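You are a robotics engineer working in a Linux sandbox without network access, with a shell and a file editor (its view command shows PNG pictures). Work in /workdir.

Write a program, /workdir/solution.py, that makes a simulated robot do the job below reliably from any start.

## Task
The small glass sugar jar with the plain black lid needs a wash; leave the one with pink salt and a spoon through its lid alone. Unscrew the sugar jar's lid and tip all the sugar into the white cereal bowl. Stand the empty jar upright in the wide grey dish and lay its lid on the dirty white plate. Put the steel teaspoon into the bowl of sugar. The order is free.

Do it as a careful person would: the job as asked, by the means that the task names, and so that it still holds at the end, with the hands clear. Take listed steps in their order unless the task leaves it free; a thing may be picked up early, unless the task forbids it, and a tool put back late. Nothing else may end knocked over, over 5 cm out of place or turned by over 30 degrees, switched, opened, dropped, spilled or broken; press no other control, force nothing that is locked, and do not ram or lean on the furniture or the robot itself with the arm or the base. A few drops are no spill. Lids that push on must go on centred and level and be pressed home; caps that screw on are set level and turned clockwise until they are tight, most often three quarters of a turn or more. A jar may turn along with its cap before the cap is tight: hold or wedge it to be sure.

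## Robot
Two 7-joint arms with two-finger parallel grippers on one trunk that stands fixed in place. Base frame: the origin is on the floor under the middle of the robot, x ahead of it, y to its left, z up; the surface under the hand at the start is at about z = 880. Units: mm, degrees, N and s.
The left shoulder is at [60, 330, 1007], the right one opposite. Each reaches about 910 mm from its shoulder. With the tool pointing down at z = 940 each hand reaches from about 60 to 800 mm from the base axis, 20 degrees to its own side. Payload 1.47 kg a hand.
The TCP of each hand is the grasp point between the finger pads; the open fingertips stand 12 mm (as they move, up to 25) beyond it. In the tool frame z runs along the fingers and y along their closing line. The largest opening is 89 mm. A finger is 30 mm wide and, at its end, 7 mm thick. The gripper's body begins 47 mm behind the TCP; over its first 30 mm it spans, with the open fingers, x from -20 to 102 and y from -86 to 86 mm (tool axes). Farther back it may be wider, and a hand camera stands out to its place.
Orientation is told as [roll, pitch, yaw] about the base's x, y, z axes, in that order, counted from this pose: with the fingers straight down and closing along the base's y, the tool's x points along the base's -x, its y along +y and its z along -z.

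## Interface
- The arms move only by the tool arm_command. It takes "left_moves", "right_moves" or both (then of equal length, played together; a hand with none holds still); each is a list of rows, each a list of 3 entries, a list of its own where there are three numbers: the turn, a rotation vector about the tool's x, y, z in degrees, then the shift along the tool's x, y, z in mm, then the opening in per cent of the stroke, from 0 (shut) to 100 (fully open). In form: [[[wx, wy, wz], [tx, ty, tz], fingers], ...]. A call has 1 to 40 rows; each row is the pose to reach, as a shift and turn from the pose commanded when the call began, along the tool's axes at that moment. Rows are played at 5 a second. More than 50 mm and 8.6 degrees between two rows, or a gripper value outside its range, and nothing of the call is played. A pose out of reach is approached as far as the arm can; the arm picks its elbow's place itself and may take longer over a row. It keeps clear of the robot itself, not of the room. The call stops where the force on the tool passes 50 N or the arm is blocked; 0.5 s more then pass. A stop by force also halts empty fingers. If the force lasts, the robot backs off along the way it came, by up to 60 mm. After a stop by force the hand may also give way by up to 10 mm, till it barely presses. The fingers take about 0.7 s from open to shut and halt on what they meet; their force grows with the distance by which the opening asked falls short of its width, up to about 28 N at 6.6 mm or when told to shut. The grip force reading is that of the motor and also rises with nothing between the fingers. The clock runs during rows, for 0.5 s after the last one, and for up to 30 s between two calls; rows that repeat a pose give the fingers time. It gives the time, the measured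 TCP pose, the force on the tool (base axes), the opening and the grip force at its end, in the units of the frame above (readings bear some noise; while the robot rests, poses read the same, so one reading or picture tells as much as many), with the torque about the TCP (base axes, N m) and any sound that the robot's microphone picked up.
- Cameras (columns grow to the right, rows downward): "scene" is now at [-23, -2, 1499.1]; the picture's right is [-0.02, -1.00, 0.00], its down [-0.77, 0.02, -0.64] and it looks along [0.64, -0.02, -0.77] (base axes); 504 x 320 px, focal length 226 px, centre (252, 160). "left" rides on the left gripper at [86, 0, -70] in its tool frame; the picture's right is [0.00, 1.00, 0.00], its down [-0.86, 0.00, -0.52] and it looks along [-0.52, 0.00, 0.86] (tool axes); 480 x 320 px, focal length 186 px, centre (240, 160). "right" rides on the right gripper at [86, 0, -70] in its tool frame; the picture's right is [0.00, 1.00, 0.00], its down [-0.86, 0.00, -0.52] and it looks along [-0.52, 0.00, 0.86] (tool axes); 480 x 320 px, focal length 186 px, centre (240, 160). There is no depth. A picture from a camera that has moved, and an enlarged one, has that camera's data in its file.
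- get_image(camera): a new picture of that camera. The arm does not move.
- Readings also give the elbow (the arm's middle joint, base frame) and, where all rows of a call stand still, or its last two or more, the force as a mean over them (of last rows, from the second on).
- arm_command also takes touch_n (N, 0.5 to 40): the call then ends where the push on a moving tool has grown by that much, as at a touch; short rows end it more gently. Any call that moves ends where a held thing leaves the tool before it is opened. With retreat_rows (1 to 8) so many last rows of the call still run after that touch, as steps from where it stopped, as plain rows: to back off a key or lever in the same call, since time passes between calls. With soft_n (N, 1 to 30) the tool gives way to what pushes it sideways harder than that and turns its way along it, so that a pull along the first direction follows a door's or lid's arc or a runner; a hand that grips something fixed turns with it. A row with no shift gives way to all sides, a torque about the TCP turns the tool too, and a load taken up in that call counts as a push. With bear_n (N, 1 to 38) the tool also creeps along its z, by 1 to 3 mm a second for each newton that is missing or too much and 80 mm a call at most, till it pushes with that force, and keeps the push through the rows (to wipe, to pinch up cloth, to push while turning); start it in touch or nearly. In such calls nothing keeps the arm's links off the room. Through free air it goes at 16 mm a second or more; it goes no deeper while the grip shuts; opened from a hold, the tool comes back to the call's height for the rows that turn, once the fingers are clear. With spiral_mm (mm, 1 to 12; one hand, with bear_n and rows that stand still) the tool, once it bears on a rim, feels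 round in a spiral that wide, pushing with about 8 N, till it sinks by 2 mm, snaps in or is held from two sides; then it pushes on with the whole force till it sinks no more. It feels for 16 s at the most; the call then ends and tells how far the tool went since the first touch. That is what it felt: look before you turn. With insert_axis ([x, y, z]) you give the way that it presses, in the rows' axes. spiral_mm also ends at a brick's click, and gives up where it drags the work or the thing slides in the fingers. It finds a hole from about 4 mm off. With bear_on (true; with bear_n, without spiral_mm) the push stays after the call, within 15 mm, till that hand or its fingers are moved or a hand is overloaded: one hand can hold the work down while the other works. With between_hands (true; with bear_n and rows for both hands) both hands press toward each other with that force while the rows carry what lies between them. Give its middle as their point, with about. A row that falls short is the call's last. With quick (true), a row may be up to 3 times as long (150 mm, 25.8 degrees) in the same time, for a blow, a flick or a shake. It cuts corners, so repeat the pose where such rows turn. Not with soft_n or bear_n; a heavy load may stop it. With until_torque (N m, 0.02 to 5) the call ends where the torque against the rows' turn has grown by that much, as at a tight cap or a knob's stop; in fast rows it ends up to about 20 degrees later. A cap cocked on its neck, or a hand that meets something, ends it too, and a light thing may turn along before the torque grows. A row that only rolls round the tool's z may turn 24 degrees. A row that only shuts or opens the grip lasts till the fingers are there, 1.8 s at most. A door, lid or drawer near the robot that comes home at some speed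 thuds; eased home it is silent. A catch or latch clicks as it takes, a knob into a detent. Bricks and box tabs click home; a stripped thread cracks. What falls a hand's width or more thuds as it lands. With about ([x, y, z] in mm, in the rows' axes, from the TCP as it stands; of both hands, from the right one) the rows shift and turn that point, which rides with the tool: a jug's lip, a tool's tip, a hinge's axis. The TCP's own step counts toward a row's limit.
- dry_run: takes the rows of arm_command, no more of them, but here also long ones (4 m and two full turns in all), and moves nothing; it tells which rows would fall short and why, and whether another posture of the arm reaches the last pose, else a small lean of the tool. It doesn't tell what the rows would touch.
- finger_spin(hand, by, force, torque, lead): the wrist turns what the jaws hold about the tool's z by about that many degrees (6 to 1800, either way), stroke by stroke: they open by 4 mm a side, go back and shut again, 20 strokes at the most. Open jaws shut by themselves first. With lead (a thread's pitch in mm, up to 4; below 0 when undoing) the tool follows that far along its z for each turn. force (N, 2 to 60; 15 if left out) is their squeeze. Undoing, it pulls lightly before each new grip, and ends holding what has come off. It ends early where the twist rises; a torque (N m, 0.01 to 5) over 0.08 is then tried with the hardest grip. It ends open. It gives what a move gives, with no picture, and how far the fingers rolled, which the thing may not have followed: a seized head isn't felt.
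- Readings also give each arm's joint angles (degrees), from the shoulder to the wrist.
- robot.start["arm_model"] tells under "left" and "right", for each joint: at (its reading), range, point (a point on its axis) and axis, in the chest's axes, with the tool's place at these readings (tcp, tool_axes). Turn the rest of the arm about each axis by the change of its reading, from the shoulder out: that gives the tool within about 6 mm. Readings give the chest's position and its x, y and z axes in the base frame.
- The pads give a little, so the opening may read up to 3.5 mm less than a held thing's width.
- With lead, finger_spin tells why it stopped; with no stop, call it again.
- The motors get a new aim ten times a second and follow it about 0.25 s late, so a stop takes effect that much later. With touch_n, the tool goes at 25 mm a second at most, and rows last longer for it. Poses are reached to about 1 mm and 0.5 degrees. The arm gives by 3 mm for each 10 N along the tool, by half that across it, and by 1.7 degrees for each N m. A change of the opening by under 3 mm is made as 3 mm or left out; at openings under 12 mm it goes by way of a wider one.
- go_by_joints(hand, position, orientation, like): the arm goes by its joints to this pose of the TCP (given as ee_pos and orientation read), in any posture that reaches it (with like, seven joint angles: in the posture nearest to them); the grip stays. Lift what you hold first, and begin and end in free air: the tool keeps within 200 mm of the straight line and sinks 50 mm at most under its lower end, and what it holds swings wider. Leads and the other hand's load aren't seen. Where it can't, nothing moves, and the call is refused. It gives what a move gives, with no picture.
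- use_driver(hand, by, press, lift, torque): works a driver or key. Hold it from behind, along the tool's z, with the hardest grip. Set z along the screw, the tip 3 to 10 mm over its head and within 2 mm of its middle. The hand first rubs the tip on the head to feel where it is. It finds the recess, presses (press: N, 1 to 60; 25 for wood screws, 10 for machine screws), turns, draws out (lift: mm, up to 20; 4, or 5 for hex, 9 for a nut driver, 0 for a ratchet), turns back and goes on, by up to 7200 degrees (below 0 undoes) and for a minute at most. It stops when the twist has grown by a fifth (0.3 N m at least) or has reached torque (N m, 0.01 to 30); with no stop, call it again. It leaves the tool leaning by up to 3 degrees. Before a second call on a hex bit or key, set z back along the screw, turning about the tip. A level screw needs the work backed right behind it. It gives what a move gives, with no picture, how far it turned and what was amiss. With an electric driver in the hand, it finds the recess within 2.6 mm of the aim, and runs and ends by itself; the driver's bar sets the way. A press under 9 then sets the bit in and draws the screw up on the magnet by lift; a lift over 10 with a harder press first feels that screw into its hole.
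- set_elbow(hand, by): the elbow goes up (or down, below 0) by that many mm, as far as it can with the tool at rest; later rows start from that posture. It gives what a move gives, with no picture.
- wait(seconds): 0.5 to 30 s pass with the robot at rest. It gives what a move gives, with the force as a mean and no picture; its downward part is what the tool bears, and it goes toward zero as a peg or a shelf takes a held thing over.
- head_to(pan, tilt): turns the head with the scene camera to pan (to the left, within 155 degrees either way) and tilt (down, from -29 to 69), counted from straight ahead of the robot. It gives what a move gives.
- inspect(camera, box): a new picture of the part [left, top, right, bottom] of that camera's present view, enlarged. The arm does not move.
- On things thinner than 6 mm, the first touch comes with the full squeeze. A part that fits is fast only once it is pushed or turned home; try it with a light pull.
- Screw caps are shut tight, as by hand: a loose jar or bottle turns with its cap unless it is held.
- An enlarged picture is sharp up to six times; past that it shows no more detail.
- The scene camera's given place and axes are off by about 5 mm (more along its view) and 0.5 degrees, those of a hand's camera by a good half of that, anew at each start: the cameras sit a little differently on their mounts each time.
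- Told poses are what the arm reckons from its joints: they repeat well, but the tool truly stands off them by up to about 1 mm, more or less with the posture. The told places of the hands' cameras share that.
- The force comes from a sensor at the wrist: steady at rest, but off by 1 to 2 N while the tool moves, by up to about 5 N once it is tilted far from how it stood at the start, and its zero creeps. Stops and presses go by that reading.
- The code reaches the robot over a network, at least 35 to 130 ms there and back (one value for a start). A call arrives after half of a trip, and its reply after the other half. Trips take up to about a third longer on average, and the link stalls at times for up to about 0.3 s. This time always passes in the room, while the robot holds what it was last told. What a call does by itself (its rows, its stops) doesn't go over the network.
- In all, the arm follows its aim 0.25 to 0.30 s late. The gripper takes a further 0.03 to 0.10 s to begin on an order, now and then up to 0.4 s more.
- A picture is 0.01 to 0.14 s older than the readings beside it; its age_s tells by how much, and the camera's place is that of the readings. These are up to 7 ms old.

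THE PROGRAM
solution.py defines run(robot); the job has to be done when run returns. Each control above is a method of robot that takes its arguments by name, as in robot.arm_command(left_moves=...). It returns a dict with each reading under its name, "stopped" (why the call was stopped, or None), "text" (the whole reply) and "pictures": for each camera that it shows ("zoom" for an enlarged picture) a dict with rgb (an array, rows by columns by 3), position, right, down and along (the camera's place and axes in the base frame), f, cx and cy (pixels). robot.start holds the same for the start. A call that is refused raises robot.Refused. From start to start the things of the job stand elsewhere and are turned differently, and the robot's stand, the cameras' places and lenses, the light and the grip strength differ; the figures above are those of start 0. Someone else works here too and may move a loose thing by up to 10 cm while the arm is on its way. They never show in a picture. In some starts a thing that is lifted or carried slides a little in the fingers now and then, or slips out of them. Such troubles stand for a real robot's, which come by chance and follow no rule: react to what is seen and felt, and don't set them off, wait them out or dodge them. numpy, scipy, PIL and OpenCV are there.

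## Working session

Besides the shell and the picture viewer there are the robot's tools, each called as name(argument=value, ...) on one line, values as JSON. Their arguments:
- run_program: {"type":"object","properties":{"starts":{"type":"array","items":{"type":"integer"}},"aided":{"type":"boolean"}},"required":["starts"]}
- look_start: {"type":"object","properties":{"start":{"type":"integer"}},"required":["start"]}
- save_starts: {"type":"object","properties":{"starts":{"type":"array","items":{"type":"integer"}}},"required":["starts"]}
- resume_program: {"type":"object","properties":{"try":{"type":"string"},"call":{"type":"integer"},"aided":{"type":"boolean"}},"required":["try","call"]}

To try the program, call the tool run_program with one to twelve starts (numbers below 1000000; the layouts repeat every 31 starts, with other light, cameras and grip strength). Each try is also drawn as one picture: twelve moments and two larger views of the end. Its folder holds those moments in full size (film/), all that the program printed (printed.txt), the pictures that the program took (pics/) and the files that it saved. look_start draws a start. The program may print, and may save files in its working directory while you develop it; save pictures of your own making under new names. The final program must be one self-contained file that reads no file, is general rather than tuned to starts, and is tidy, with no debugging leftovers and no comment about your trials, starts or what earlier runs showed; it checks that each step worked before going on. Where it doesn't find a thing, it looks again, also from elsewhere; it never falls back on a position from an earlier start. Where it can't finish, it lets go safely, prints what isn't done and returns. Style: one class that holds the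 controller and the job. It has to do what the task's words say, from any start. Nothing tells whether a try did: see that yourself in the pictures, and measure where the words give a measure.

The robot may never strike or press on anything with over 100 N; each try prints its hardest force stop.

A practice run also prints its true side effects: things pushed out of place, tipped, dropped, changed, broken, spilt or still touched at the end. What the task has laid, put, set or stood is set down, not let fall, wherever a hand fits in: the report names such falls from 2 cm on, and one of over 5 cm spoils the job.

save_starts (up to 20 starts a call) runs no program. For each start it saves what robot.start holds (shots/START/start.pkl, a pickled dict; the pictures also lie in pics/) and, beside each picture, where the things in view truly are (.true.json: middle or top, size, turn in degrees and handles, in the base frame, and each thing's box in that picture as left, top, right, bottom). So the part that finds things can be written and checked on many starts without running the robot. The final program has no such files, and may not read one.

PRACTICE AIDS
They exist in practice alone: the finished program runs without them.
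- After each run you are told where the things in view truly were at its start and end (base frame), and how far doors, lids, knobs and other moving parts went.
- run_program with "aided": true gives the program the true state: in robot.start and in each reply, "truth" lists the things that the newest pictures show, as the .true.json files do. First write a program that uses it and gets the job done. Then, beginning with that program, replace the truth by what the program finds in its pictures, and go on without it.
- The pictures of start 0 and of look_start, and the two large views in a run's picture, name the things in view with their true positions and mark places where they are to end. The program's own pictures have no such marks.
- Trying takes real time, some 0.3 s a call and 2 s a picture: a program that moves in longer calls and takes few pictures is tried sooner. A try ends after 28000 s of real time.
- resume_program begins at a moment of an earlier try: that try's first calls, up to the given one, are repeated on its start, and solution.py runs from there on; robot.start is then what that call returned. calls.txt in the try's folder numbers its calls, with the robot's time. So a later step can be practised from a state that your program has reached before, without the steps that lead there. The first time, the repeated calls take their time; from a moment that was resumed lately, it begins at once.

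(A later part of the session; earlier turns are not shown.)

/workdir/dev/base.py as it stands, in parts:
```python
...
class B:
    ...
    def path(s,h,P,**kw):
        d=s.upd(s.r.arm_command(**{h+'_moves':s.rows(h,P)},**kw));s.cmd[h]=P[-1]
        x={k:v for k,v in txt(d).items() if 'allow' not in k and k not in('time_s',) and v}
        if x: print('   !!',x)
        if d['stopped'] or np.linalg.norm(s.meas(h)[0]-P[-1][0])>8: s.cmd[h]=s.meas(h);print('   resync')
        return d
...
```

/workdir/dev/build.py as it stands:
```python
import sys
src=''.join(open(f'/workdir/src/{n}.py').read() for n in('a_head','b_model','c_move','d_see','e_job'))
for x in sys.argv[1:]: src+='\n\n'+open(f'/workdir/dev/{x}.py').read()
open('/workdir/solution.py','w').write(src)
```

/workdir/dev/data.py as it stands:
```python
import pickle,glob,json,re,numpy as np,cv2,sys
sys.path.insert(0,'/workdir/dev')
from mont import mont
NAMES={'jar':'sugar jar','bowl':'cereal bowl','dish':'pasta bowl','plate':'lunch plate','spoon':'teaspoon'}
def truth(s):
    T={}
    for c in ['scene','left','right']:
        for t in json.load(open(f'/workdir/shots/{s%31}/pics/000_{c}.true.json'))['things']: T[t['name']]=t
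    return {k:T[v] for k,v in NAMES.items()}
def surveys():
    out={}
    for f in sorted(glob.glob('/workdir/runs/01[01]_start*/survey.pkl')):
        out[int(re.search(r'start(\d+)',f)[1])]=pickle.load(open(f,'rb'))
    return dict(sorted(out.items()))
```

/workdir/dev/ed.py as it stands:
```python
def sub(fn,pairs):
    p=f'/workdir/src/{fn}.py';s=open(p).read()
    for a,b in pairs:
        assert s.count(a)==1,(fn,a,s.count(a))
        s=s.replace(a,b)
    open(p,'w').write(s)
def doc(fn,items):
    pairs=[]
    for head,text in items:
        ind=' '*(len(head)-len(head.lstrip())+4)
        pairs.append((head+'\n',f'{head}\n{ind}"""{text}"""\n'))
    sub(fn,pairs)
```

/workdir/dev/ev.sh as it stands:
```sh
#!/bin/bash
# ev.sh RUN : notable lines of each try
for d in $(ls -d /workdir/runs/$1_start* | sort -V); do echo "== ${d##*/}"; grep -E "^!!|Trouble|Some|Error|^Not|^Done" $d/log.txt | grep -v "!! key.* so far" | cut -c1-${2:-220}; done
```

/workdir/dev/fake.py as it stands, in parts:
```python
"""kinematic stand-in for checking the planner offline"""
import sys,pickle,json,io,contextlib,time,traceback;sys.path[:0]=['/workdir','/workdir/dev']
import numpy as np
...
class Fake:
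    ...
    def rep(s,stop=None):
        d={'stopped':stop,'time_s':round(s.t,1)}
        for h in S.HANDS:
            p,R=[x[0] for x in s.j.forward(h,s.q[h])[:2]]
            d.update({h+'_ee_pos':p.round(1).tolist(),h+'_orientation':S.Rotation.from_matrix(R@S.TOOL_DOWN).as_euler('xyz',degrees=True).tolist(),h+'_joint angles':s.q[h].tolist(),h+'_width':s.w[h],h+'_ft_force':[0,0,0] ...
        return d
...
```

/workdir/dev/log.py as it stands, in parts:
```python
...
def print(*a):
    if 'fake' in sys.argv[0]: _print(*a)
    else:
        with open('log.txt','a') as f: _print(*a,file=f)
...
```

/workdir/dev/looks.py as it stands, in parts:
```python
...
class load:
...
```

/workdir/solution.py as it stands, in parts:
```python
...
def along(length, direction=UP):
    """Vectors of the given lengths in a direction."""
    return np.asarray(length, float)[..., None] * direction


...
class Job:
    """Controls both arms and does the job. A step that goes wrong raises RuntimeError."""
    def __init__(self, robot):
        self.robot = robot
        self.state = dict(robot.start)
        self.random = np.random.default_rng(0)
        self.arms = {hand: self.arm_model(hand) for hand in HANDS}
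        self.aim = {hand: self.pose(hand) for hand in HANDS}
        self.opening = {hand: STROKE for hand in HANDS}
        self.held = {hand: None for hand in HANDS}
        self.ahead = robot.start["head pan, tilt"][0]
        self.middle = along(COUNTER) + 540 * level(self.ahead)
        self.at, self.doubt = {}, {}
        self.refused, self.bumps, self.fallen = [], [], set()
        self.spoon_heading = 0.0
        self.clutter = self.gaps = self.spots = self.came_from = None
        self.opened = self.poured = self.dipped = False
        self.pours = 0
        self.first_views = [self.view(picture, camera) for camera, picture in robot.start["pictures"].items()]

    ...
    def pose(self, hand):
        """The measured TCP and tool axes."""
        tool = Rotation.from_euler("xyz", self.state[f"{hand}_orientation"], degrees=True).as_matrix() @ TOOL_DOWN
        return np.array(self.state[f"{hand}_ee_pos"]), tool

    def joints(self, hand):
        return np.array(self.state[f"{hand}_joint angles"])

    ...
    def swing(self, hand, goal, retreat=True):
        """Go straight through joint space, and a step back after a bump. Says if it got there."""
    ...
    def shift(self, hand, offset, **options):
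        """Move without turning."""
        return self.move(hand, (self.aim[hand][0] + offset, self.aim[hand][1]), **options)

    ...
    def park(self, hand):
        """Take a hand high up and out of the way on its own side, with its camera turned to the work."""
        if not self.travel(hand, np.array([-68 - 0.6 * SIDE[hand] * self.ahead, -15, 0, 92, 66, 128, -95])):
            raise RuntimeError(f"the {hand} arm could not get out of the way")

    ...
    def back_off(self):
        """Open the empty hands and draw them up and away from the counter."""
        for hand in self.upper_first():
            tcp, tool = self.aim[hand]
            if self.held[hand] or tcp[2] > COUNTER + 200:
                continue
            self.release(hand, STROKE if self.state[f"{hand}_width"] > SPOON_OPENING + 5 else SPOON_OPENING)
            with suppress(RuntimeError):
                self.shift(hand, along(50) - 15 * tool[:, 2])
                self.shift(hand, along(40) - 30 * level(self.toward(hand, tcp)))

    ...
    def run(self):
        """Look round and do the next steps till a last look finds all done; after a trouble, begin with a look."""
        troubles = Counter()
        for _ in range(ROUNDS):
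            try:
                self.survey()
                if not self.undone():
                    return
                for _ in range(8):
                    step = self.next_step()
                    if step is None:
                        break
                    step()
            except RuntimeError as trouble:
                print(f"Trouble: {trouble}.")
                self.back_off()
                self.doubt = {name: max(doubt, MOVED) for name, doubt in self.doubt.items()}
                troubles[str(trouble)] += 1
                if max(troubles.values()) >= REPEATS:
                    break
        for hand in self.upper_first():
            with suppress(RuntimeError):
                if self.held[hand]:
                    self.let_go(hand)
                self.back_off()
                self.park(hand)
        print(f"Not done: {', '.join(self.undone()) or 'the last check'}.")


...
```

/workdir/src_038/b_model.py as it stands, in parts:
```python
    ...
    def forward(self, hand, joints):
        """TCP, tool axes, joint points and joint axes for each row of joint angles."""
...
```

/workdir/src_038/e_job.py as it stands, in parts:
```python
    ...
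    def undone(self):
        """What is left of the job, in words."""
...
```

run_program(starts=[171,142,143,144,145,146,147,149,150,152,153,154])

```text
start 171: the program ran to its end; ended at 276 s after 181 calls; force stops 0; side effects: none; picture: runs/038_start171/film.png
truly, at the start (base frame, mm): sugar jar middle [549.0, 61.0, 932.0], turned 168.0 degrees; cereal bowl middle [320.0, 257.0, 914.0], turned 39.0 degrees; pasta bowl middle [354.0, -453.0, 902.0], turned -94.0 degrees; sugar jar lid middle [549.0, 61.0, 981.0], turned 168.0 degrees; lunch plate middle [605.0, 300.0, 890.0], turned -90.0 degrees; teaspoon middle [622.0, -61.0, 887.0], turned -76.0 degrees; sponge middle [550.0, -305.0, 896.0]; lid middle [530.0, 438.0, 996.0], turned -60.0 degrees; plastic beaker middle [645.0, -404.0, 977.0], turned -90.0 degrees; plastic beaker middle [645.0, -404.0, 943.0], turned -90.0 degrees; juice box middle [530.0, 438.0, 939.0], turned -60.0 degrees
truly, at the end (base frame, mm): sugar jar middle [355.0, -444.0, 939.0], turned 155.0 degrees; cereal bowl middle [320.0, 257.0, 914.0], turned 39.0 degrees; pasta bowl middle [354.0, -453.0, 902.0], turned -94.0 degrees; sugar jar lid middle [603.0, 298.0, 896.0], turned -20.0 degrees; lunch plate middle [605.0, 300.0, 890.0], turned -90.0 degrees; teaspoon middle [292.0, 264.0, 927.0], turned -32.0 degrees; lid middle [530.0, 438.0, 996.0], turned -60.0 degrees; steel pot clip middle [705.0, -587.0, 1259.0], turned -90.0 degrees; frother plunger middle [705.0, -614.0, 1232.0], turned -90.0 degrees; cutlery caddy middle [717.0, -618.0, 1212.0], turned -90.0 degrees; plastic spoon middle [741.0, -604.0, 1234.0], turned 10.0 degrees; juice box middle [530.0, 438.0, 939.0], turned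 -60.0 degrees
truly, parts that move: toaster browning dial turns from 0 (shut) to 250 (open) degrees: 100 at the start, 100 to 100 on the way, 100 at the end; toaster lever slides from 0 (shut) to 76 (open) mm: -0 at the start, -0 to -0 on the way, -0 at the end; kettle lid turns from 0 (shut) to 82 (open) degrees: -0 at the start, -0 to -0 on the way, -0 at the end; spray bottle trigger turns from 0 (shut) to 20 (open) degrees: -0 at the start, -0 to -0 on the way, -0 at the end; kettle switch turns from 0 (shut) to 14 (open) degrees: 0 at the start, 0 to 0 on the way, 0 at the end; tea drawer slides from 0 (shut) to 420 (open) mm: 0 at the start, 0 to 0 on the way, 0 at the end; cutlery drawer slides from 0 (shut) to 420 (open) mm: 0 at the start, 0 to 0 on the way, 0 at the end; utensil drawer slides from 0 (shut) to 420 (open) mm: 0 at the start, 0 to 0 on the way, 0 at the end

start 142: the program ran to its end; ended at 311 s after 207 calls; force stops 0; side effects: none; picture: runs/038_start142/film.png
truly, at the start (base frame, mm): sugar jar middle [345.0, -175.0, 932.0], turned 97.0 degrees; cereal bowl middle [591.0, 53.0, 914.0], turned 97.0 degrees; pasta bowl middle [408.0, -529.0, 902.0], turned -95.0 degrees; sugar jar lid middle [345.0, -175.0, 981.0], turned 97.0 degrees; lunch plate middle [655.0, 250.0, 890.0], turned -90.0 degrees; teaspoon middle [570.0, -152.0, 887.0], turned 120.0 degrees; lid middle [580.0, 388.0, 996.0], turned -60.0 degrees
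truly, at the end (base frame, mm): sugar jar middle [404.0, -530.0, 939.0], turned 46.0 degrees; cereal bowl middle [591.0, 53.0, 914.0], turned 97.0 degrees; pasta bowl middle [408.0, -529.0, 902.0], turned -95.0 degrees; sugar jar lid middle [655.0, 254.0, 896.0], turned -153.0 degrees; lunch plate middle [655.0, 250.0, 890.0], turned -90.0 degrees; teaspoon middle [602.0, 75.0, 927.0], turned -119.0 degrees; lid middle [580.0, 388.0, 996.0], turned -60.0 degrees
truly, parts that move: cutlery drawer slides from 0 (shut) to 420 (open) mm: 0 at the start, 0 to 0 on the way, 0 at the end; tea drawer slides from 0 (shut) to 420 (open) mm: 0 at the start, 0 to 0 on the way, 0 at the end; kettle switch turns from 0 (shut) to 14 (open) degrees: 0 at the start, 0 to 0 on the way, 0 at the end; toaster browning dial turns from 0 (shut) to 250 (open) degrees: 100 at the start, 100 to 100 on the way, 100 at the end; kettle lid turns from 0 (shut) to 82 (open) degrees: -0 at the start, -0 to -0 on the way, -0 at the end; toaster lever slides from 0 (shut) to 76 (open) mm: -0 at the start, -0 to -0 on the way, -0 at the end; utensil drawer slides from 0 (shut) to 420 (open) mm: 0 at the start, 0 to 0 on the way, 0 at the end

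start 143: the program ran to its end; ended at 330 s after 220 calls; force stops 0; side effects: none; picture: runs/038_start143/film.png
truly, at the start (base frame, mm): sugar jar middle [449.0, -82.0, 932.0], turned 164.0 degrees; cereal bowl middle [598.0, -105.0, 914.0], turned -175.0 degrees; pasta bowl middle [505.0, -658.0, 902.0], turned -151.0 degrees; sugar jar lid middle [449.0, -82.0, 981.0], turned 164.0 degrees; lunch plate middle [747.0, 172.0, 890.0], turned 174.0 degrees; teaspoon middle [783.0, -65.0, 887.0], turned -22.0 degrees
truly, at the end (base frame, mm): sugar jar middle [506.0, -654.0, 939.0], turned 120.0 degrees; cereal bowl middle [598.0, -105.0, 914.0], turned -175.0 degrees; pasta bowl middle [505.0, -658.0, 902.0], turned -151.0 degrees; sugar jar lid middle [733.0, 172.0, 896.0], turned 5.0 degrees; lunch plate middle [747.0, 172.0, 890.0], turned 173.0 degrees; teaspoon middle [608.0, -130.0, 928.0], turned 134.0 degrees
truly, parts that move: tea drawer slides from 0 (shut) to 420 (open) mm: 0 at the start, 0 to 0 on the way, 0 at the end; kettle switch turns from 0 (shut) to 14 (open) degrees: 0 at the start, 0 to 0 on the way, 0 at the end; kettle lid turns from 0 (shut) to 82 (open) degrees: -0 at the start, -0 to -0 on the way, -0 at the end; toaster browning dial turns from 0 (shut) to 250 (open) degrees: 100 at the start, 100 to 100 on the way, 100 at the end; toaster lever slides from 0 (shut) to 76 (open) mm: -0 at the start, -0 to -0 on the way, -0 at the end; toaster cancel button slides from 0 (shut) to 2 (open) mm: -0 at the start, -0 to -0 on the way, -0 at the end; cutlery drawer slides from 0 (shut) to 420 (open) mm: 0 at the start, 0 to 0 on the way, 0 at the end; utensil drawer slides from 0 (shut) to 420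 (open) mm: 0 at the start, 0 to 0 on the way, 0 at the end

start 144: the program ran to its end; ended at 282 s after 204 calls; force stops 0; side effects: none; picture: runs/038_start144/film.png
truly, at the start (base frame, mm): sugar jar middle [287.0, -113.0, 932.0], turned 101.0 degrees; cereal bowl middle [347.0, 71.0, 914.0], turned 146.0 degrees; pasta bowl middle [340.0, -383.0, 902.0], turned 1.0 degrees; sugar jar lid middle [287.0, -113.0, 981.0], turned 101.0 degrees; lunch plate middle [605.0, 300.0, 890.0], turned -90.0 degrees; teaspoon middle [557.0, -125.0, 887.0], turned 149.0 degrees; lid middle [530.0, 438.0, 996.0], turned -60.0 degrees; sponge middle [550.0, -305.0, 896.0]
truly, at the end (base frame, mm): sugar jar middle [341.0, -383.0, 939.0], turned 41.0 degrees; cereal bowl middle [347.0, 71.0, 914.0], turned 146.0 degrees; pasta bowl middle [340.0, -383.0, 902.0], turned 1.0 degrees; sugar jar lid middle [605.0, 299.0, 896.0], turned 180.0 degrees; lunch plate middle [605.0, 300.0, 890.0], turned -90.0 degrees; teaspoon middle [322.0, 79.0, 927.0], turned -12.0 degrees; lid middle [530.0, 438.0, 996.0], turned -60.0 degrees; steel pot clip middle [705.0, -588.0, 1259.0], turned -90.0 degrees; frother plunger middle [705.0, -614.0, 1232.0], turned -90.0 degrees; cutlery caddy middle [717.0, -618.0, 1212.0], turned -90.0 degrees; plastic spoon middle [741.0, -604.0, 1234.0], turned 10.0 degrees; juice box middle [530.0, 438.0, 939.0], turned -60.0 degrees
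truly, parts that move: toaster browning dial turns from 0 (shut) to 250 (open) degrees: 100 at the start, 100 to 100 on the way, 100 at the end; toaster lever slides from 0 (shut) to 76 (open) mm: -0 at the start, -0 to -0 on the way, -0 at the end; kettle lid turns from 0 (shut) to 82 (open) degrees: -0 at the start, -0 to -0 on the way, -0 at the end; cutlery drawer slides from 0 (shut) to 420 (open) mm: 0 at the start, 0 to 0 on the way, 0 at the end; tea drawer slides from 0 (shut) to 420 (open) mm: 0 at the start, 0 to 0 on the way, 0 at the end; kettle switch turns from 0 (shut) to 14 (open) degrees: 0 at the start, 0 to 0 on the way, 0 at the end; spray bottle trigger turns from 0 (shut) to 20 (open) degrees: -0 at the start, -0 to -0 on the way, -0 at the end; utensil drawer slides from 0 (shut) to 420 (open) mm: 0 at the start, 0 to 0 on the way, 0 at the end

start 145: the program ran to its end; ended at 282 s after 192 calls; force stops 0; side effects: none; picture: runs/038_start145/film.png
truly, at the start (base frame, mm): sugar jar middle [365.0, -28.0, 932.0], turned -121.0 degrees; cereal bowl middle [594.0, 112.0, 914.0], turned -68.0 degrees; pasta bowl middle [424.0, -508.0, 902.0], turned 53.0 degrees; sugar jar lid middle [365.0, -28.0, 981.0], turned -121.0 degrees; lunch plate middle [614.0, 343.0, 890.0], turned 91.0 degrees; teaspoon middle [680.0, -72.0, 887.0], turned 46.0 degrees; sponge middle [600.0, -255.0, 896.0]
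truly, at the end (base frame, mm): sugar jar middle [426.0, -517.0, 939.0], turned 157.0 degrees; cereal bowl middle [594.0, 112.0, 914.0], turned -68.0 degrees; pasta bowl middle [424.0, -508.0, 902.0], turned 53.0 degrees; sugar jar lid middle [611.0, 340.0, 896.0], turned 93.0 degrees; lunch plate middle [614.0, 343.0, 890.0], turned 91.0 degrees; teaspoon middle [602.0, 137.0, 927.0], turned -109.0 degrees; lid middle [580.0, 488.0, 996.0], turned -60.0 degrees; steel pot clip middle [755.0, -537.0, 1259.0], turned -90.0 degrees; frother plunger middle [755.0, -564.0, 1232.0], turned -90.0 degrees
truly, parts that move: cutlery drawer slides from 0 (shut) to 420 (open) mm: 0 at the start, 0 to 0 on the way, 0 at the end; tea drawer slides from 0 (shut) to 420 (open) mm: 0 at the start, 0 to 0 on the way, 0 at the end; kettle switch turns from 0 (shut) to 14 (open) degrees: 0 at the start, 0 to 0 on the way, 0 at the end; kettle lid turns from 0 (shut) to 82 (open) degrees: -0 at the start, -0 to -0 on the way, -0 at the end; utensil drawer slides from 0 (shut) to 420 (open) mm: 0 at the start, 0 to 0 on the way, 0 at the end; spray bottle trigger turns from 0 (shut) to 20 (open) degrees: -0 at the start, -0 to -0 on the way, -0 at the end

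start 146: the program ran to its end; ended at 354 s after 255 calls; force stops 0; side effects: none; picture: runs/038_start146/film.png
truly, at the start (base frame, mm): sugar jar middle [404.0, -132.0, 932.0], turned 47.0 degrees; cereal bowl middle [523.0, 38.0, 914.0], turned -98.0 degrees; pasta bowl middle [454.0, -454.0, 902.0], turned -101.0 degrees; sugar jar lid middle [404.0, -132.0, 981.0], turned 47.0 degrees; lunch plate middle [705.0, 250.0, 890.0], turned -90.0 degrees; teaspoon middle [675.0, -102.0, 887.0], turned -69.0 degrees
truly, at the end (base frame, mm): sugar jar middle [453.0, -461.0, 939.0], turned 58.0 degrees; cereal bowl middle [523.0, 38.0, 914.0], turned -98.0 degrees; pasta bowl middle [454.0, -454.0, 902.0], turned -101.0 degrees; sugar jar lid middle [703.0, 245.0, 896.0], turned -163.0 degrees; lunch plate middle [705.0, 250.0, 890.0], turned -90.0 degrees; teaspoon middle [519.0, 63.0, 927.0], turned -76.0 degrees; lid middle [630.0, 388.0, 996.0], turned -60.0 degrees
truly, parts that move: tea drawer slides from 0 (shut) to 420 (open) mm: 0 at the start, 0 to 0 on the way, 0 at the end; cutlery drawer slides from 0 (shut) to 420 (open) mm: 0 at the start, 0 to 0 on the way, 0 at the end; toaster browning dial turns from 0 (shut) to 250 (open) degrees: 100 at the start, 100 to 100 on the way, 100 at the end; toaster lever slides from 0 (shut) to 76 (open) mm: -0 at the start, -0 to -0 on the way, -0 at the end; kettle switch turns from 0 (shut) to 14 (open) degrees: 0 at the start, 0 to 0 on the way, 0 at the end; kettle lid turns from 0 (shut) to 82 (open) degrees: -0 at the start, -0 to -0 on the way, -0 at the end; utensil drawer slides from 0 (shut) to 420 (open) mm: 0 at the start, 0 to 0 on the way, 0 at the end; spray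 bottle trigger turns from 0 (shut) to 20 (open) degrees: -0 at the start, -0 to -0 on the way, -0 at the end

start 147: the program ran to its end; ended at 278 s after 187 calls; force stops 0; side effects: none; picture: runs/038_start147/film.png
truly, at the start (base frame, mm): sugar jar middle [466.0, -67.0, 932.0], turned -91.0 degrees; cereal bowl middle [509.0, 173.0, 914.0], turned -166.0 degrees; pasta bowl middle [489.0, -420.0, 902.0], turned 170.0 degrees; sugar jar lid middle [466.0, -67.0, 981.0], turned -91.0 degrees; lunch plate middle [755.0, 250.0, 890.0], turned -90.0 degrees; teaspoon middle [721.0, -80.0, 887.0], turned 95.0 degrees
truly, at the end (base frame, mm): sugar jar middle [490.0, -419.0, 939.0], turned -143.0 degrees; cereal bowl middle [509.0, 173.0, 914.0], turned -166.0 degrees; pasta bowl middle [489.0, -420.0, 902.0], turned 170.0 degrees; sugar jar lid middle [756.0, 254.0, 896.0], turned -2.0 degrees; lunch plate middle [755.0, 250.0, 890.0], turned -90.0 degrees; teaspoon middle [505.0, 198.0, 926.0], turned -75.0 degrees
truly, parts that move: tea drawer slides from 0 (shut) to 420 (open) mm: 0 at the start, 0 to 0 on the way, 0 at the end; toaster browning dial turns from 0 (shut) to 250 (open) degrees: 100 at the start, 100 to 100 on the way, 100 at the end; kettle switch turns from 0 (shut) to 14 (open) degrees: 0 at the start, 0 to 0 on the way, 0 at the end; kettle lid turns from 0 (shut) to 82 (open) degrees: -0 at the start, -0 to -0 on the way, -0 at the end; toaster lever slides from 0 (shut) to 76 (open) mm: -0 at the start, -0 to -0 on the way, -0 at the end; toaster cancel button slides from 0 (shut) to 2 (open) mm: -0 at the start, -0 to -0 on the way, -0 at the end; cutlery drawer slides from 0 (shut) to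 420 (open) mm: 0 at the start, 0 to 0 on the way, 0 at the end; utensil drawer slides from 0 (shut) to 420 (open) mm: 0 at the start, 0 to 0 on the way, 0 at the end

start 149: the program ran to its end; ended at 267 s after 187 calls; force stops 0; side effects: none; picture: runs/038_start149/film.png
truly, at the start (base frame, mm): sugar jar middle [332.0, -95.0, 932.0], turned 75.0 degrees; cereal bowl middle [535.0, 68.0, 914.0], turned 17.0 degrees; pasta bowl middle [420.0, -320.0, 902.0], turned -90.0 degrees; sugar jar lid middle [332.0, -95.0, 981.0], turned 75.0 degrees; lunch plate middle [655.0, 300.0, 890.0], turned -90.0 degrees; teaspoon middle [631.0, -69.0, 887.0], turned -14.0 degrees
truly, at the end (base frame, mm): sugar jar middle [424.0, -322.0, 939.0], turned 57.0 degrees; cereal bowl middle [535.0, 68.0, 914.0], turned 17.0 degrees; pasta bowl middle [420.0, -320.0, 902.0], turned -90.0 degrees; sugar jar lid middle [659.0, 307.0, 896.0], turned -14.0 degrees; lunch plate middle [655.0, 300.0, 890.0], turned -90.0 degrees; teaspoon middle [561.0, 81.0, 928.0], turned -145.0 degrees; lid middle [580.0, 438.0, 996.0], turned -60.0 degrees; frother plunger middle [755.0, -614.0, 1232.0], turned -90.0 degrees
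truly, parts that move: tea drawer slides from 0 (shut) to 420 (open) mm: 0 at the start, 0 to 0 on the way, 0 at the end; cutlery drawer slides from 0 (shut) to 420 (open) mm: 0 at the start, 0 to 0 on the way, 0 at the end; toaster browning dial turns from 0 (shut) to 250 (open) degrees: 100 at the start, 100 to 100 on the way, 100 at the end; kettle switch turns from 0 (shut) to 14 (open) degrees: 0 at the start, 0 to 0 on the way, 0 at the end; kettle lid turns from 0 (shut) to 82 (open) degrees: -0 at the start, -0 to -0 on the way, -0 at the end; toaster lever slides from 0 (shut) to 76 (open) mm: -0 at the start, -0 to -0 on the way, -0 at the end; utensil drawer slides from 0 (shut) to 420 (open) mm: 0 at the start, 0 to 0 on the way, 0 at the end; spray bottle trigger turns from 0 (shut) to 20 (open) degrees: -0 at the start, -0 to -0 on the way, -0 at the end

start 150: the program ran to its end; ended at 322 s after 215 calls; force stops 0; side effects: none; picture: runs/038_start150/film.png
truly, at the start (base frame, mm): sugar jar middle [303.0, -10.0, 932.0], turned 152.0 degrees; cereal bowl middle [511.0, 95.0, 914.0], turned -71.0 degrees; pasta bowl middle [435.0, -436.0, 902.0], turned 80.0 degrees; sugar jar lid middle [303.0, -10.0, 981.0], turned 152.0 degrees; lunch plate middle [512.0, 318.0, 890.0], turned -90.0 degrees; teaspoon middle [635.0, -53.0, 887.0], turned 1.0 degrees; sponge middle [550.0, -255.0, 896.0]; plastic beaker middle [645.0, -354.0, 977.0], turned -90.0 degrees; lid middle [530.0, 488.0, 996.0], turned -60.0 degrees
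truly, at the end (base frame, mm): sugar jar middle [439.0, -442.0, 939.0], turned 154.0 degrees; cereal bowl middle [511.0, 95.0, 914.0], turned -71.0 degrees; pasta bowl middle [435.0, -436.0, 902.0], turned 80.0 degrees; sugar jar lid middle [510.0, 320.0, 896.0], turned 141.0 degrees; lunch plate middle [512.0, 318.0, 890.0], turned -90.0 degrees; teaspoon middle [537.0, 107.0, 927.0], turned -145.0 degrees; steel pot clip middle [705.0, -537.0, 1259.0], turned -90.0 degrees; frother plunger middle [705.0, -564.0, 1232.0], turned -90.0 degrees; lid middle [530.0, 488.0, 996.0], turned -60.0 degrees; cutlery caddy middle [717.0, -568.0, 1212.0], turned -90.0 degrees; juice box middle [530.0, 488.0, 939.0], turned -60.0 degrees
truly, parts that move: kettle lid turns from 0 (shut) to 82 (open) degrees: -0 at the start, -0 to -0 on the way, -0 at the end; kettle switch turns from 0 (shut) to 14 (open) degrees: 0 at the start, 0 to 0 on the way, 0 at the end; tea drawer slides from 0 (shut) to 420 (open) mm: 0 at the start, 0 to 0 on the way, 0 at the end; cutlery drawer slides from 0 (shut) to 420 (open) mm: 0 at the start, 0 to 0 on the way, 0 at the end; utensil drawer slides from 0 (shut) to 420 (open) mm: 0 at the start, 0 to 0 on the way, 0 at the end; spray bottle trigger turns from 0 (shut) to 20 (open) degrees: -0 at the start, -0 to -0 on the way, -0 at the end

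start 152: the program ran to its end; ended at 273 s after 189 calls; force stops 0; side effects: none; picture: runs/038_start152/film.png
truly, at the start (base frame, mm): sugar jar middle [456.0, -65.0, 932.0], turned -118.0 degrees; cereal bowl middle [744.0, 6.0, 914.0], turned -85.0 degrees; pasta bowl middle [479.0, -403.0, 902.0], turned -88.0 degrees; sugar jar lid middle [456.0, -65.0, 981.0], turned -118.0 degrees; lunch plate middle [752.0, 221.0, 890.0], turned 170.0 degrees; teaspoon middle [705.0, -216.0, 887.0], turned 4.0 degrees
truly, at the end (base frame, mm): sugar jar middle [477.0, -401.0, 939.0], turned 157.0 degrees; cereal bowl middle [744.0, 6.0, 914.0], turned -85.0 degrees; pasta bowl middle [479.0, -403.0, 902.0], turned -88.0 degrees; sugar jar lid middle [746.0, 226.0, 896.0], turned 92.0 degrees; lunch plate middle [752.0, 221.0, 890.0], turned 170.0 degrees; teaspoon middle [747.0, 34.0, 927.0], turned -114.0 degrees
truly, parts that move: tea drawer slides from 0 (shut) to 420 (open) mm: 0 at the start, 0 to 0 on the way, 0 at the end; kettle switch turns from 0 (shut) to 14 (open) degrees: 0 at the start, 0 to 0 on the way, 0 at the end; kettle lid turns from 0 (shut) to 82 (open) degrees: -0 at the start, -0 to -0 on the way, -0 at the end; toaster browning dial turns from 0 (shut) to 250 (open) degrees: 100 at the start, 100 to 100 on the way, 100 at the end; toaster lever slides from 0 (shut) to 76 (open) mm: -0 at the start, -0 to -0 on the way, -0 at the end; spray bottle trigger turns from 0 (shut) to 20 (open) degrees: -0 at the start, -0 to -0 on the way, -0 at the end; cutlery drawer slides from 0 (shut) to 420 (open) mm: 0 at the start, 0 to 0 on the way, 0 at the end; utensil drawer slides from 0 (shut) to 420 (open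) mm: 0 at the start, 0 to 0 on the way, 0 at the end

start 153: the program ran to its end; ended at 311 s after 209 calls; force stops 0; side effects: none; picture: runs/038_start153/film.png
truly, at the start (base frame, mm): sugar jar middle [449.0, -300.0, 932.0], turned 104.0 degrees; cereal bowl middle [467.0, 63.0, 914.0], turned -10.0 degrees; pasta bowl middle [491.0, -533.0, 902.0], turned 105.0 degrees; sugar jar lid middle [449.0, -300.0, 981.0], turned 104.0 degrees; lunch plate middle [685.0, 197.0, 890.0], turned -174.0 degrees; teaspoon middle [661.0, -111.0, 887.0], turned 153.0 degrees
truly, at the end (base frame, mm): sugar jar middle [488.0, -527.0, 939.0], turned 56.0 degrees; cereal bowl middle [467.0, 63.0, 914.0], turned -10.0 degrees; pasta bowl middle [491.0, -533.0, 902.0], turned 105.0 degrees; sugar jar lid middle [681.0, 197.0, 896.0], turned 23.0 degrees; lunch plate middle [685.0, 197.0, 890.0], turned -174.0 degrees; teaspoon middle [492.0, 77.0, 927.0], turned -148.0 degrees; lid middle [630.0, 438.0, 996.0], turned -60.0 degrees
truly, parts that move: kettle lid turns from 0 (shut) to 82 (open) degrees: -0 at the start, -0 to -0 on the way, -0 at the end; kettle switch turns from 0 (shut) to 14 (open) degrees: 0 at the start, 0 to 0 on the way, 0 at the end; cutlery drawer slides from 0 (shut) to 420 (open) mm: 0 at the start, 0 to 0 on the way, 0 at the end; utensil drawer slides from 0 (shut) to 420 (open) mm: 0 at the start, 0 to 0 on the way, 0 at the end; tea drawer slides from 0 (shut) to 420 (open) mm: 0 at the start, 0 to 0 on the way, 0 at the end; toaster lever slides from 0 (shut) to 76 (open) mm: -0 at the start, -0 to -0 on the way, -0 at the end; toaster browning dial turns from 0 (shut) to 250 (open) degrees: 100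 at the start, 100 to 100 on the way, 100 at the end

start 154: the program ran to its end; ended at 312 s after 210 calls; force stops 0; side effects: none; picture: runs/038_start154/film.png
truly, at the start (base frame, mm): sugar jar middle [322.0, -111.0, 932.0], turned 157.0 degrees; cereal bowl middle [315.0, 64.0, 914.0], turned 173.0 degrees; pasta bowl middle [324.0, -385.0, 902.0], turned -93.0 degrees; sugar jar lid middle [322.0, -111.0, 981.0], turned 157.0 degrees; lunch plate middle [568.0, 179.0, 890.0], turned 1.0 degrees; teaspoon middle [614.0, -227.0, 887.0], turned 25.0 degrees; lid middle [530.0, 338.0, 996.0], turned -60.0 degrees
truly, at the end (base frame, mm): sugar jar middle [327.0, -371.0, 939.0], turned -111.0 degrees; cereal bowl middle [315.0, 64.0, 914.0], turned 173.0 degrees; pasta bowl middle [324.0, -385.0, 902.0], turned -93.0 degrees; sugar jar lid middle [566.0, 179.0, 896.0], turned -35.0 degrees; lunch plate middle [568.0, 179.0, 890.0], turned 1.0 degrees; teaspoon middle [285.0, 39.0, 931.0], turned 40.0 degrees; lid middle [530.0, 338.0, 996.0], turned -60.0 degrees; juice box middle [530.0, 338.0, 939.0], turned -60.0 degrees
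truly, parts that move: toaster browning dial turns from 0 (shut) to 250 (open) degrees: 100 at the start, 100 to 100 on the way, 100 at the end; toaster lever slides from 0 (shut) to 76 (open) mm: -0 at the start, -0 to -0 on the way, -0 at the end; tea drawer slides from 0 (shut) to 420 (open) mm: 0 at the start, 0 to 0 on the way, 0 at the end; kettle switch turns from 0 (shut) to 14 (open) degrees: 0 at the start, 0 to 0 on the way, 0 at the end; kettle lid turns from 0 (shut) to 82 (open) degrees: -0 at the start, -0 to -0 on the way, -0 at the end; spray bottle trigger turns from 0 (shut) to 20 (open) degrees: -0 at the start, -0 to -0 on the way, -0 at the end; cutlery drawer slides from 0 (shut) to 420 (open) mm: 0 at the start, 0 to 0 on the way, 0 at the end; utensil drawer slides from 0 (shut) to 420 (open) mm: 0 at the start, 0 to 0 on the way, 0 at the end
```

```bash
cd /workdir; bash dev/ev.sh 038 160 | grep -v handle | grep -v "^Done" | head -50; grep -h "!! handle" runs/038*/log.txt | cut -c1-50 | tr '\n' ';'; grep -h grains runs/038*/log.txt | tr -d ' ' | tr '\n' ' '; grep -h "swing failed" runs/038*/log.txt | wc -l
```

```text
== 038_start142
Trouble: the spoon is no longer where it was.
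== 038_start143
Trouble: the spoon was moved.
!! key 251.0 right hand out of reach, approached as far as the arm can row 3 (row 3: the arm is stretched; short by 9.0 mm and 0.0 degrees)
== 038_start144
== 038_start145
== 038_start146
!! stopped 155.3 stopped in row 6 (right hand): the held thing left the tool; the commanded pose is now the measured one
Trouble: the jar slipped out of the right hand.
!! stopped 288.0 stopped in row 4 (right hand): the held thing left the tool; the commanded pose is now the measured one
Trouble: the spoon slipped out of the right hand.
== 038_start147
== 038_start149
== 038_start150
== 038_start152
== 038_start153
== 038_start154
== 038_start171
!! handle 0.69 controls ['0.18', '0.18'] pic 55;!! handle 0.75 controls ['0.09', '0.11'] pic 55;!! handle 0.81 controls ['0.27', '0.31'] pic 55;!! handle 0.77 controls ['0.21', '0.16'] pic 48;!! handle 0.86 controls ['0.14', '0.18'] pic 65;!! handle 0.74 controls ['0.13', '0.18'] pic 48;!! handle 0.82 controls ['0.06', '0.13'] pic 48;!! handle 0.55 controls ['0.05', '0.09'] pic 55;!! handle 0.85 controls ['0.22', '0.21'] pic 48;!! handle 0.80 controls ['0.20', '0.22'] pic 55;!! handle 0.83 controls ['0.25', '0.23'] pic 55;!! handle 0.70 controls ['0.24', '0.12'] pic 48;grains0.04 grains0.03 grains0.03 grains0.07 grains0.01 grains0.04 grains0.03 grains0.00 grains0.06 grains0.01 grains0.07 grains0.05 0
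```

```bash
cd /workdir && grep -B5 -A7 "Trouble" runs/038_start146/log.txt | cut -c1-150 | grep -v "plan " | head -34; grep -B4 -A3 "!! key" runs/038_start143/log.txt | cut -c1-170
```

```text
    147.8 lift_jar right [400.1, -134.2, 979.2] F [-1.4, 0.4, -3.8] T [-0.14, -0.38, 0.01] w 65.3 27.8 
      route right 1 [15] worst 0 at 0/12 147.8
!! stopped 155.3 stopped in row 6 (right hand): the held thing left the tool; the commanded pose is now the measured one
Trouble: the jar slipped out of the right hand.
    157.9 release right [400.9, -132.7, 1065.7] F [-1.5, 0.3, -2.2] T [-0.13, -0.38, 0.02] w 29.9 0.0 
    159.1 shift right [387.5, -126.7, 1119.9] F [-1.3, 0.6, -2.2] T [-0.15, -0.37, -0.02] w 29.9 0.1 
    160.3 shift right [361.9, -141.2, 1160.4] F [-1.4, 0.4, -2.4] T [-0.15, -0.41, 0.01] w 29.9 0.0 
    161.1 release left [360.8, 419.4, 1339.9] F [0.2, 0.7, 0.1] T [-0.03, 0.04, -0.06] w 88.9 0.1 
      route right 3 [72, 61, 60] worst 0 at 0/36 161.1
    172.1 release right [331.4, -488.0, 1340.1] F [-1.1, 2.1, -1.8] T [0.06, -0.27, -0.3] w 88.9 0.0 
      find 15 bowl survey [523.6, 38.4, 880.0]  score 1.24 shown 3.00 off 1.4 0.1s
--
    283.2 shift right [665.5, -86.2, 904.1] F [-0.3, -0.1, 0.7] T [-0.01, -0.03, 0.01] w 29.6 0.1 
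    284.4 grip right [665.5, -86.2, 904.3] F [-0.3, -0.2, 0.8] T [0.06, -0.02, 0.01] w 8.1 27.6 
    285.4 fetch_spoon right [664.4, -86.3, 928.2] F [-0.3, -0.2, -0.2] T [0.04, -0.04, 0.0] w 8.1 27.6 
!! stopped 288.0 stopped in row 4 (right hand): the held thing left the tool; the commanded pose is now the measured one
Trouble: the spoon slipped out of the right hand.
    290.7 release right [664.0, -87.7, 983.4] F [-0.3, 0.0, 0.0] T [0.0, -0.04, 0.0] w 29.9 0.1 
    292.2 shift right [663.4, -88.3, 1047.5] F [-0.3, -0.5, -0.1] T [0.07, -0.06, 0.01] w 29.9 0.1 
    293.6 shift right [635.0, -99.1, 1088.9] F [-0.3, -0.1, 0.3] T [0.02, -0.04, 0.0] w 29.9 0.1 
    294.3 release left [360.7, 419.9, 1339.9] F [0.4, 0.4, -0.3] T [-0.05, 0.03, -0.08] w 88.9 0.1 
      route right 3 [37, 44, 28] worst 0 at 0/36 294.3
    304.1 release right [331.4, -487.5, 1339.3] F [-1.2, 1.9, -1.6] T [0.05, -0.24, -0.3] w 88.9 0.0 
      find 37 bowl survey [523.6, 38.2, 880.0]  score 1.26 shown 3.00 off 3.3 0.1s
    248.0 close_in right [765.4, -52.7, 927.9] F [-0.6, 0.5, 0.5] T [-0.05, -0.06, -0.01] w 29.5 0.0 
      find 27 spoon fetch_spoon/close_in [836.9, -18.6, 880.0] -9.9 score 0.50 shown 0.80 off 66.3 0.6s
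Trouble: the spoon was moved.
    249.7 release right [765.4, -52.9, 927.8] F [-0.3, 0.0, -0.2] T [0.0, -0.06, 0.01] w 29.5 0.1 
!! key 251.0 right hand out of reach, approached as far as the arm can row 3 (row 3: the arm is stretched; short by 9.0 mm and 0.0 degrees)
    251.9 release left [368.2, 390.9, 1339.6] F [-0.3, 0.1, 0.1] T [0.06, -0.05, 0.07] w 88.8 0.0 
      route right 3 [48, 59, 67] worst 24 at 0/36 251.9
    264.8 release right [315.2, -513.2, 1339.6] F [0.1, -0.2, -0.1] T [0.02, -0.01, 0.01] w 88.8 0.1 
```

View /workdir/runs/038_start146/film.png

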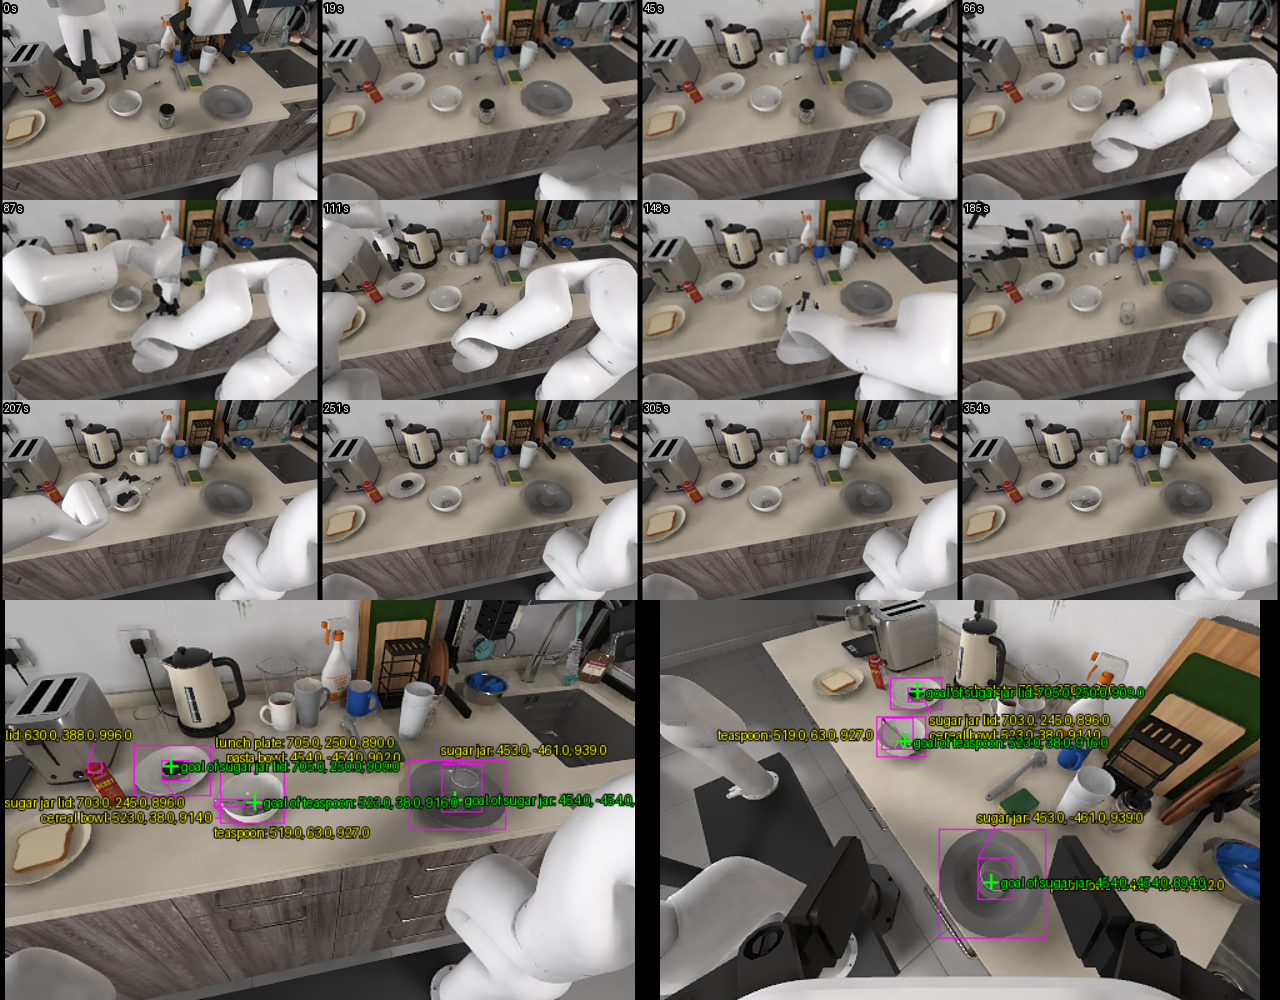

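```bash
cd /workdir && python - <<'EOF'
import glob,re
n=0
for f in sorted(glob.glob('runs/0[23]*/log.txt')):
    r=f.split('/')[1]
    if r[:3] in('022','023','024','025'): continue
    L=open(f).read().split('\n');n+=1
    for i,l in enumerate(L):
        if re.search('slipped|slid down',l):
            prev=[x for x in L[:i] if re.match(r'\s+\d+\.\d \w+ (left|right) \[',x)][-1].split('F')[0].split()
            nxt=[x for x in L[i:] if re.match(r'\s+\d+\.\d \w+ (left|right) \[',x) and x.split()[2]==prev[2]][:1]
            pl=[x for x in L[:i] if 'plan plan_' in x][-1].split()[1]
            print(r,l[13:26],pl,' '.join(prev[1:]),'->',' '.join(nxt[0].split('F')[0].split()[3:]) if nxt else '', 'NOTDONE' if any('Not done' in x for x in L) else '')
print(n)
EOF
```

```text
020_start67 spoon slipped plan_dip grip right [635.4, -175.1, 912.4] -> [633.4, -175.4, 928.6] 
021_start67 spoon slipped plan_dip grip right [634.7, -175.1, 905.7] -> [634.0, -176.0, 928.9] 
030_start125 jar slipped o plan_pour lift_jar right [601.4, -56.1, 979.1] -> [602.0, -56.5, 1064.8] 
031_start141 jar slid down plan_pour lift_jar right [409.2, -135.9, 980.1] -> [553.7, 24.5, 1097.2] 
031_start141 spoon slipped plan_dip fetch_spoon right [705.2, -142.7, 929.8] -> [578.6, -25.6, 985.0] 
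038_start146 jar slipped o plan_pour lift_jar right [400.1, -134.2, 979.2] -> [400.9, -132.7, 1065.7] 
038_start146 spoon slipped plan_dip fetch_spoon right [664.4, -86.3, 928.2] -> [664.0, -87.7, 983.4] 
50
```

```bash
cd /workdir && PYTHONPATH=dev python - <<'EOF'
from ed import *
sub('a_head',[('''        self.state = dict(robot.start)
''','''        self.mishaps = (RuntimeError, robot.Refused)
        self.state = dict(robot.start)
''')])
sub('e_job',[('''            with suppress(RuntimeError):
                self.shift(hand, along(50)''','''            with suppress(*self.mishaps):
                self.shift(hand, along(50)'''),
('except RuntimeError as trouble','except self.mishaps as trouble'),
('''            with suppress(RuntimeError):
                if self.held''','''            with suppress(*self.mishaps):
                if self.held''')])
EOF
grep -n "Refused" dev/looks.py dev/fake.py dev/data.py | head; python dev/build.py && cat >> solution.py <<'EOF'

import pickle
def run(robot):
    d=pickle.load(open('/workdir/runs/031_start140/looks.pkl','rb'))['start']
    now=robot.wait(seconds=0.5)
    class R:
        start={**d,**now,'arm_model':d['arm_model'],'pictures':{},'head pan, tilt':d['head pan, tilt']}
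        def __getattr__(s,k): return getattr(robot,k)
    s=Job(R());print(s.joints('right'),s.pose('right')[0])
    try: print(s.swing('right',np.array([-20,-2,33,92,10,-20,-32.])))
    except RuntimeError as e: print(e,s.bumps,s.joints('right'),s.pose('right')[0])
    s.park('right');print(s.joints('right'))
EOF
```

```text
dev/fake.py:9:    class Refused(Exception): pass
```

resume_program(try="031_start140", call=36)

```text
start 140: the program ran to its end; ended at 70 s after 7 calls; force stops 0; side effects: none; picture: runs/039_start140/film.png
truly, at the start (base frame, mm): sugar jar middle [549.0, 61.0, 932.0], turned 168.0 degrees; cereal bowl middle [320.0, 257.0, 914.0], turned 39.0 degrees; pasta bowl middle [354.0, -453.0, 902.0], turned -94.0 degrees; sugar jar lid middle [549.0, 61.0, 981.0], turned 168.0 degrees; lunch plate middle [605.0, 300.0, 890.0], turned -90.0 degrees; teaspoon middle [622.0, -61.0, 887.0], turned -76.0 degrees; sponge middle [550.0, -305.0, 896.0]; plastic beaker middle [645.0, -404.0, 977.0], turned -90.0 degrees; lid middle [530.0, 438.0, 996.0], turned -60.0 degrees; plastic beaker middle [645.0, -404.0, 943.0], turned -90.0 degrees
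truly, at the end (base frame, mm): sugar jar middle [549.0, 61.0, 932.0], turned 168.0 degrees; cereal bowl middle [320.0, 257.0, 914.0], turned 39.0 degrees; pasta bowl middle [354.0, -453.0, 902.0], turned -94.0 degrees; sugar jar lid middle [549.0, 61.0, 981.0], turned 168.0 degrees; lunch plate middle [605.0, 300.0, 890.0], turned -90.0 degrees; teaspoon middle [622.0, -61.0, 887.0], turned -76.0 degrees; lid middle [530.0, 438.0, 996.0], turned -60.0 degrees; steel pot clip middle [705.0, -587.0, 1259.0], turned -90.0 degrees; frother plunger middle [705.0, -614.0, 1232.0], turned -90.0 degrees; cutlery caddy middle [717.0, -618.0, 1212.0], turned -90.0 degrees; juice box middle [530.0, 438.0, 939.0], turned -60.0 degrees; plastic spoon middle [741.0, -604.0, 1234.0], turned 10.0 degrees
[-35.5   9.2  40.4  80.2 -24.5 -38.6   5.8] [ 617.3 -258.1 1592.2]
True
[-79.9 -15.3   2.3  92.1  66.6 128.6 -95.4]
```

```bash
cd /workdir && grep -n "Job(" dev/*.py | cut -c1-170; python dev/build.py log && cat > /tmp/fake_stop.py <<'EOF'
import sys;sys.path[:0]=['/workdir/dev']
from fake import *
class F(Fake):
    c=0
    def go_by_joints(s,hand,position,orientation,like):
        s.c+=1
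        if s.c in(32,41):
            print('STOP',hand,s.q[hand].round(),np.round(like));s.q[hand]=(s.q[hand]+like)/2;s.aim[hand]=tuple(x[0] for x in s.j.forward(hand,s.q[hand])[:2]);return s.rep('stopped by force')
        if s.c in(33,42): print('BACK',np.round(like))
        return super().go_by_joints(hand,position,orientation,like)
r=F(16);r.job=S.Job(r);r.job.run();print('END',r.job.undone(),r.job.bumps)
EOF
cd /tmp && timeout 500 python /tmp/fake_stop.py | grep -E "STOP|BACK|Trouble|END|Not done|use |Error" | cut -c1-150
```

```text
dev/carve_run.py:3:    s=Job(robot);out=[]
dev/exp87.py:8:    job=Job(r); job.robot=robot
dev/exp89.py:7:    job=Job(r); job.robot=robot
dev/fake.py:12:        s.j=S.Job(s);s.q={h:s.j.joints(h) for h in S.HANDS};s.aim=dict(s.j.aim);s.w={h:89 for h in S.HANDS};s.t=0;s.k=0;s.near={}
dev/fake.py:73:            try: r.job=S.Job(r);r.job.random=np.random.default_rng(int(os.environ.get('SEED',0)));r.job.run()
dev/log.py:61:    try: job=Job(Spy(robot));job.run();P('Done',job.state['time_s'])
dev/looks.py:9:        s.job=S.Job(SimpleNamespace(start=dict(d['start'],pictures={})))
dev/sv.py:8:    r=R();r.start=d['start'];return S.Job(r)Traceback (most recent call last):
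  File "/tmp/fake_stop.py", line 11, in <module>
    r=F(16);r.job=S.Job(r);r.job.run();print('END',r.job.undone(),r.job.bumps)
                           ~~~~~~~~~^^
  File "/workdir/solution.py", line 1267, in run
    self.survey()
    ~~~~~~~~~~~^^
  File "/workdir/solution.py", line 792, in survey
    self.map_clutter(views + self.first_views + [self.snap("scene")])
    ~~~~~~~~~~~~~~~~^^^^^^^^^^^^^^^^^^^^^^^^^^^^^^^^^^^^^^^^^^^^^^^^^
  File "/workdir/dev/fake.py", line 61, in map_clutter
    L=load(fs[-1]);ids=L.looked[0]['ids'];_mc(j,[L.view(i) for i in range(max(ids)+2)])
  File "/workdir/dev/looks.py", line 9, in __init__
    s.job=S.Job(SimpleNamespace(start=dict(d['start'],pictures={})))
          ~~~~~^^^^^^^^^^^^^^^^^^^^^^^^^^^^^^^^^^^^^^^^^^^^^^^^^^^^^
  File "/workdir/solution.py", line 152, in __init__
    self.mishaps = (RuntimeError, robot.Refused)
                                  ^^^^^^^^^^^^^
AttributeError: 'types.SimpleNamespace' object has no attribute 'Refused'
```

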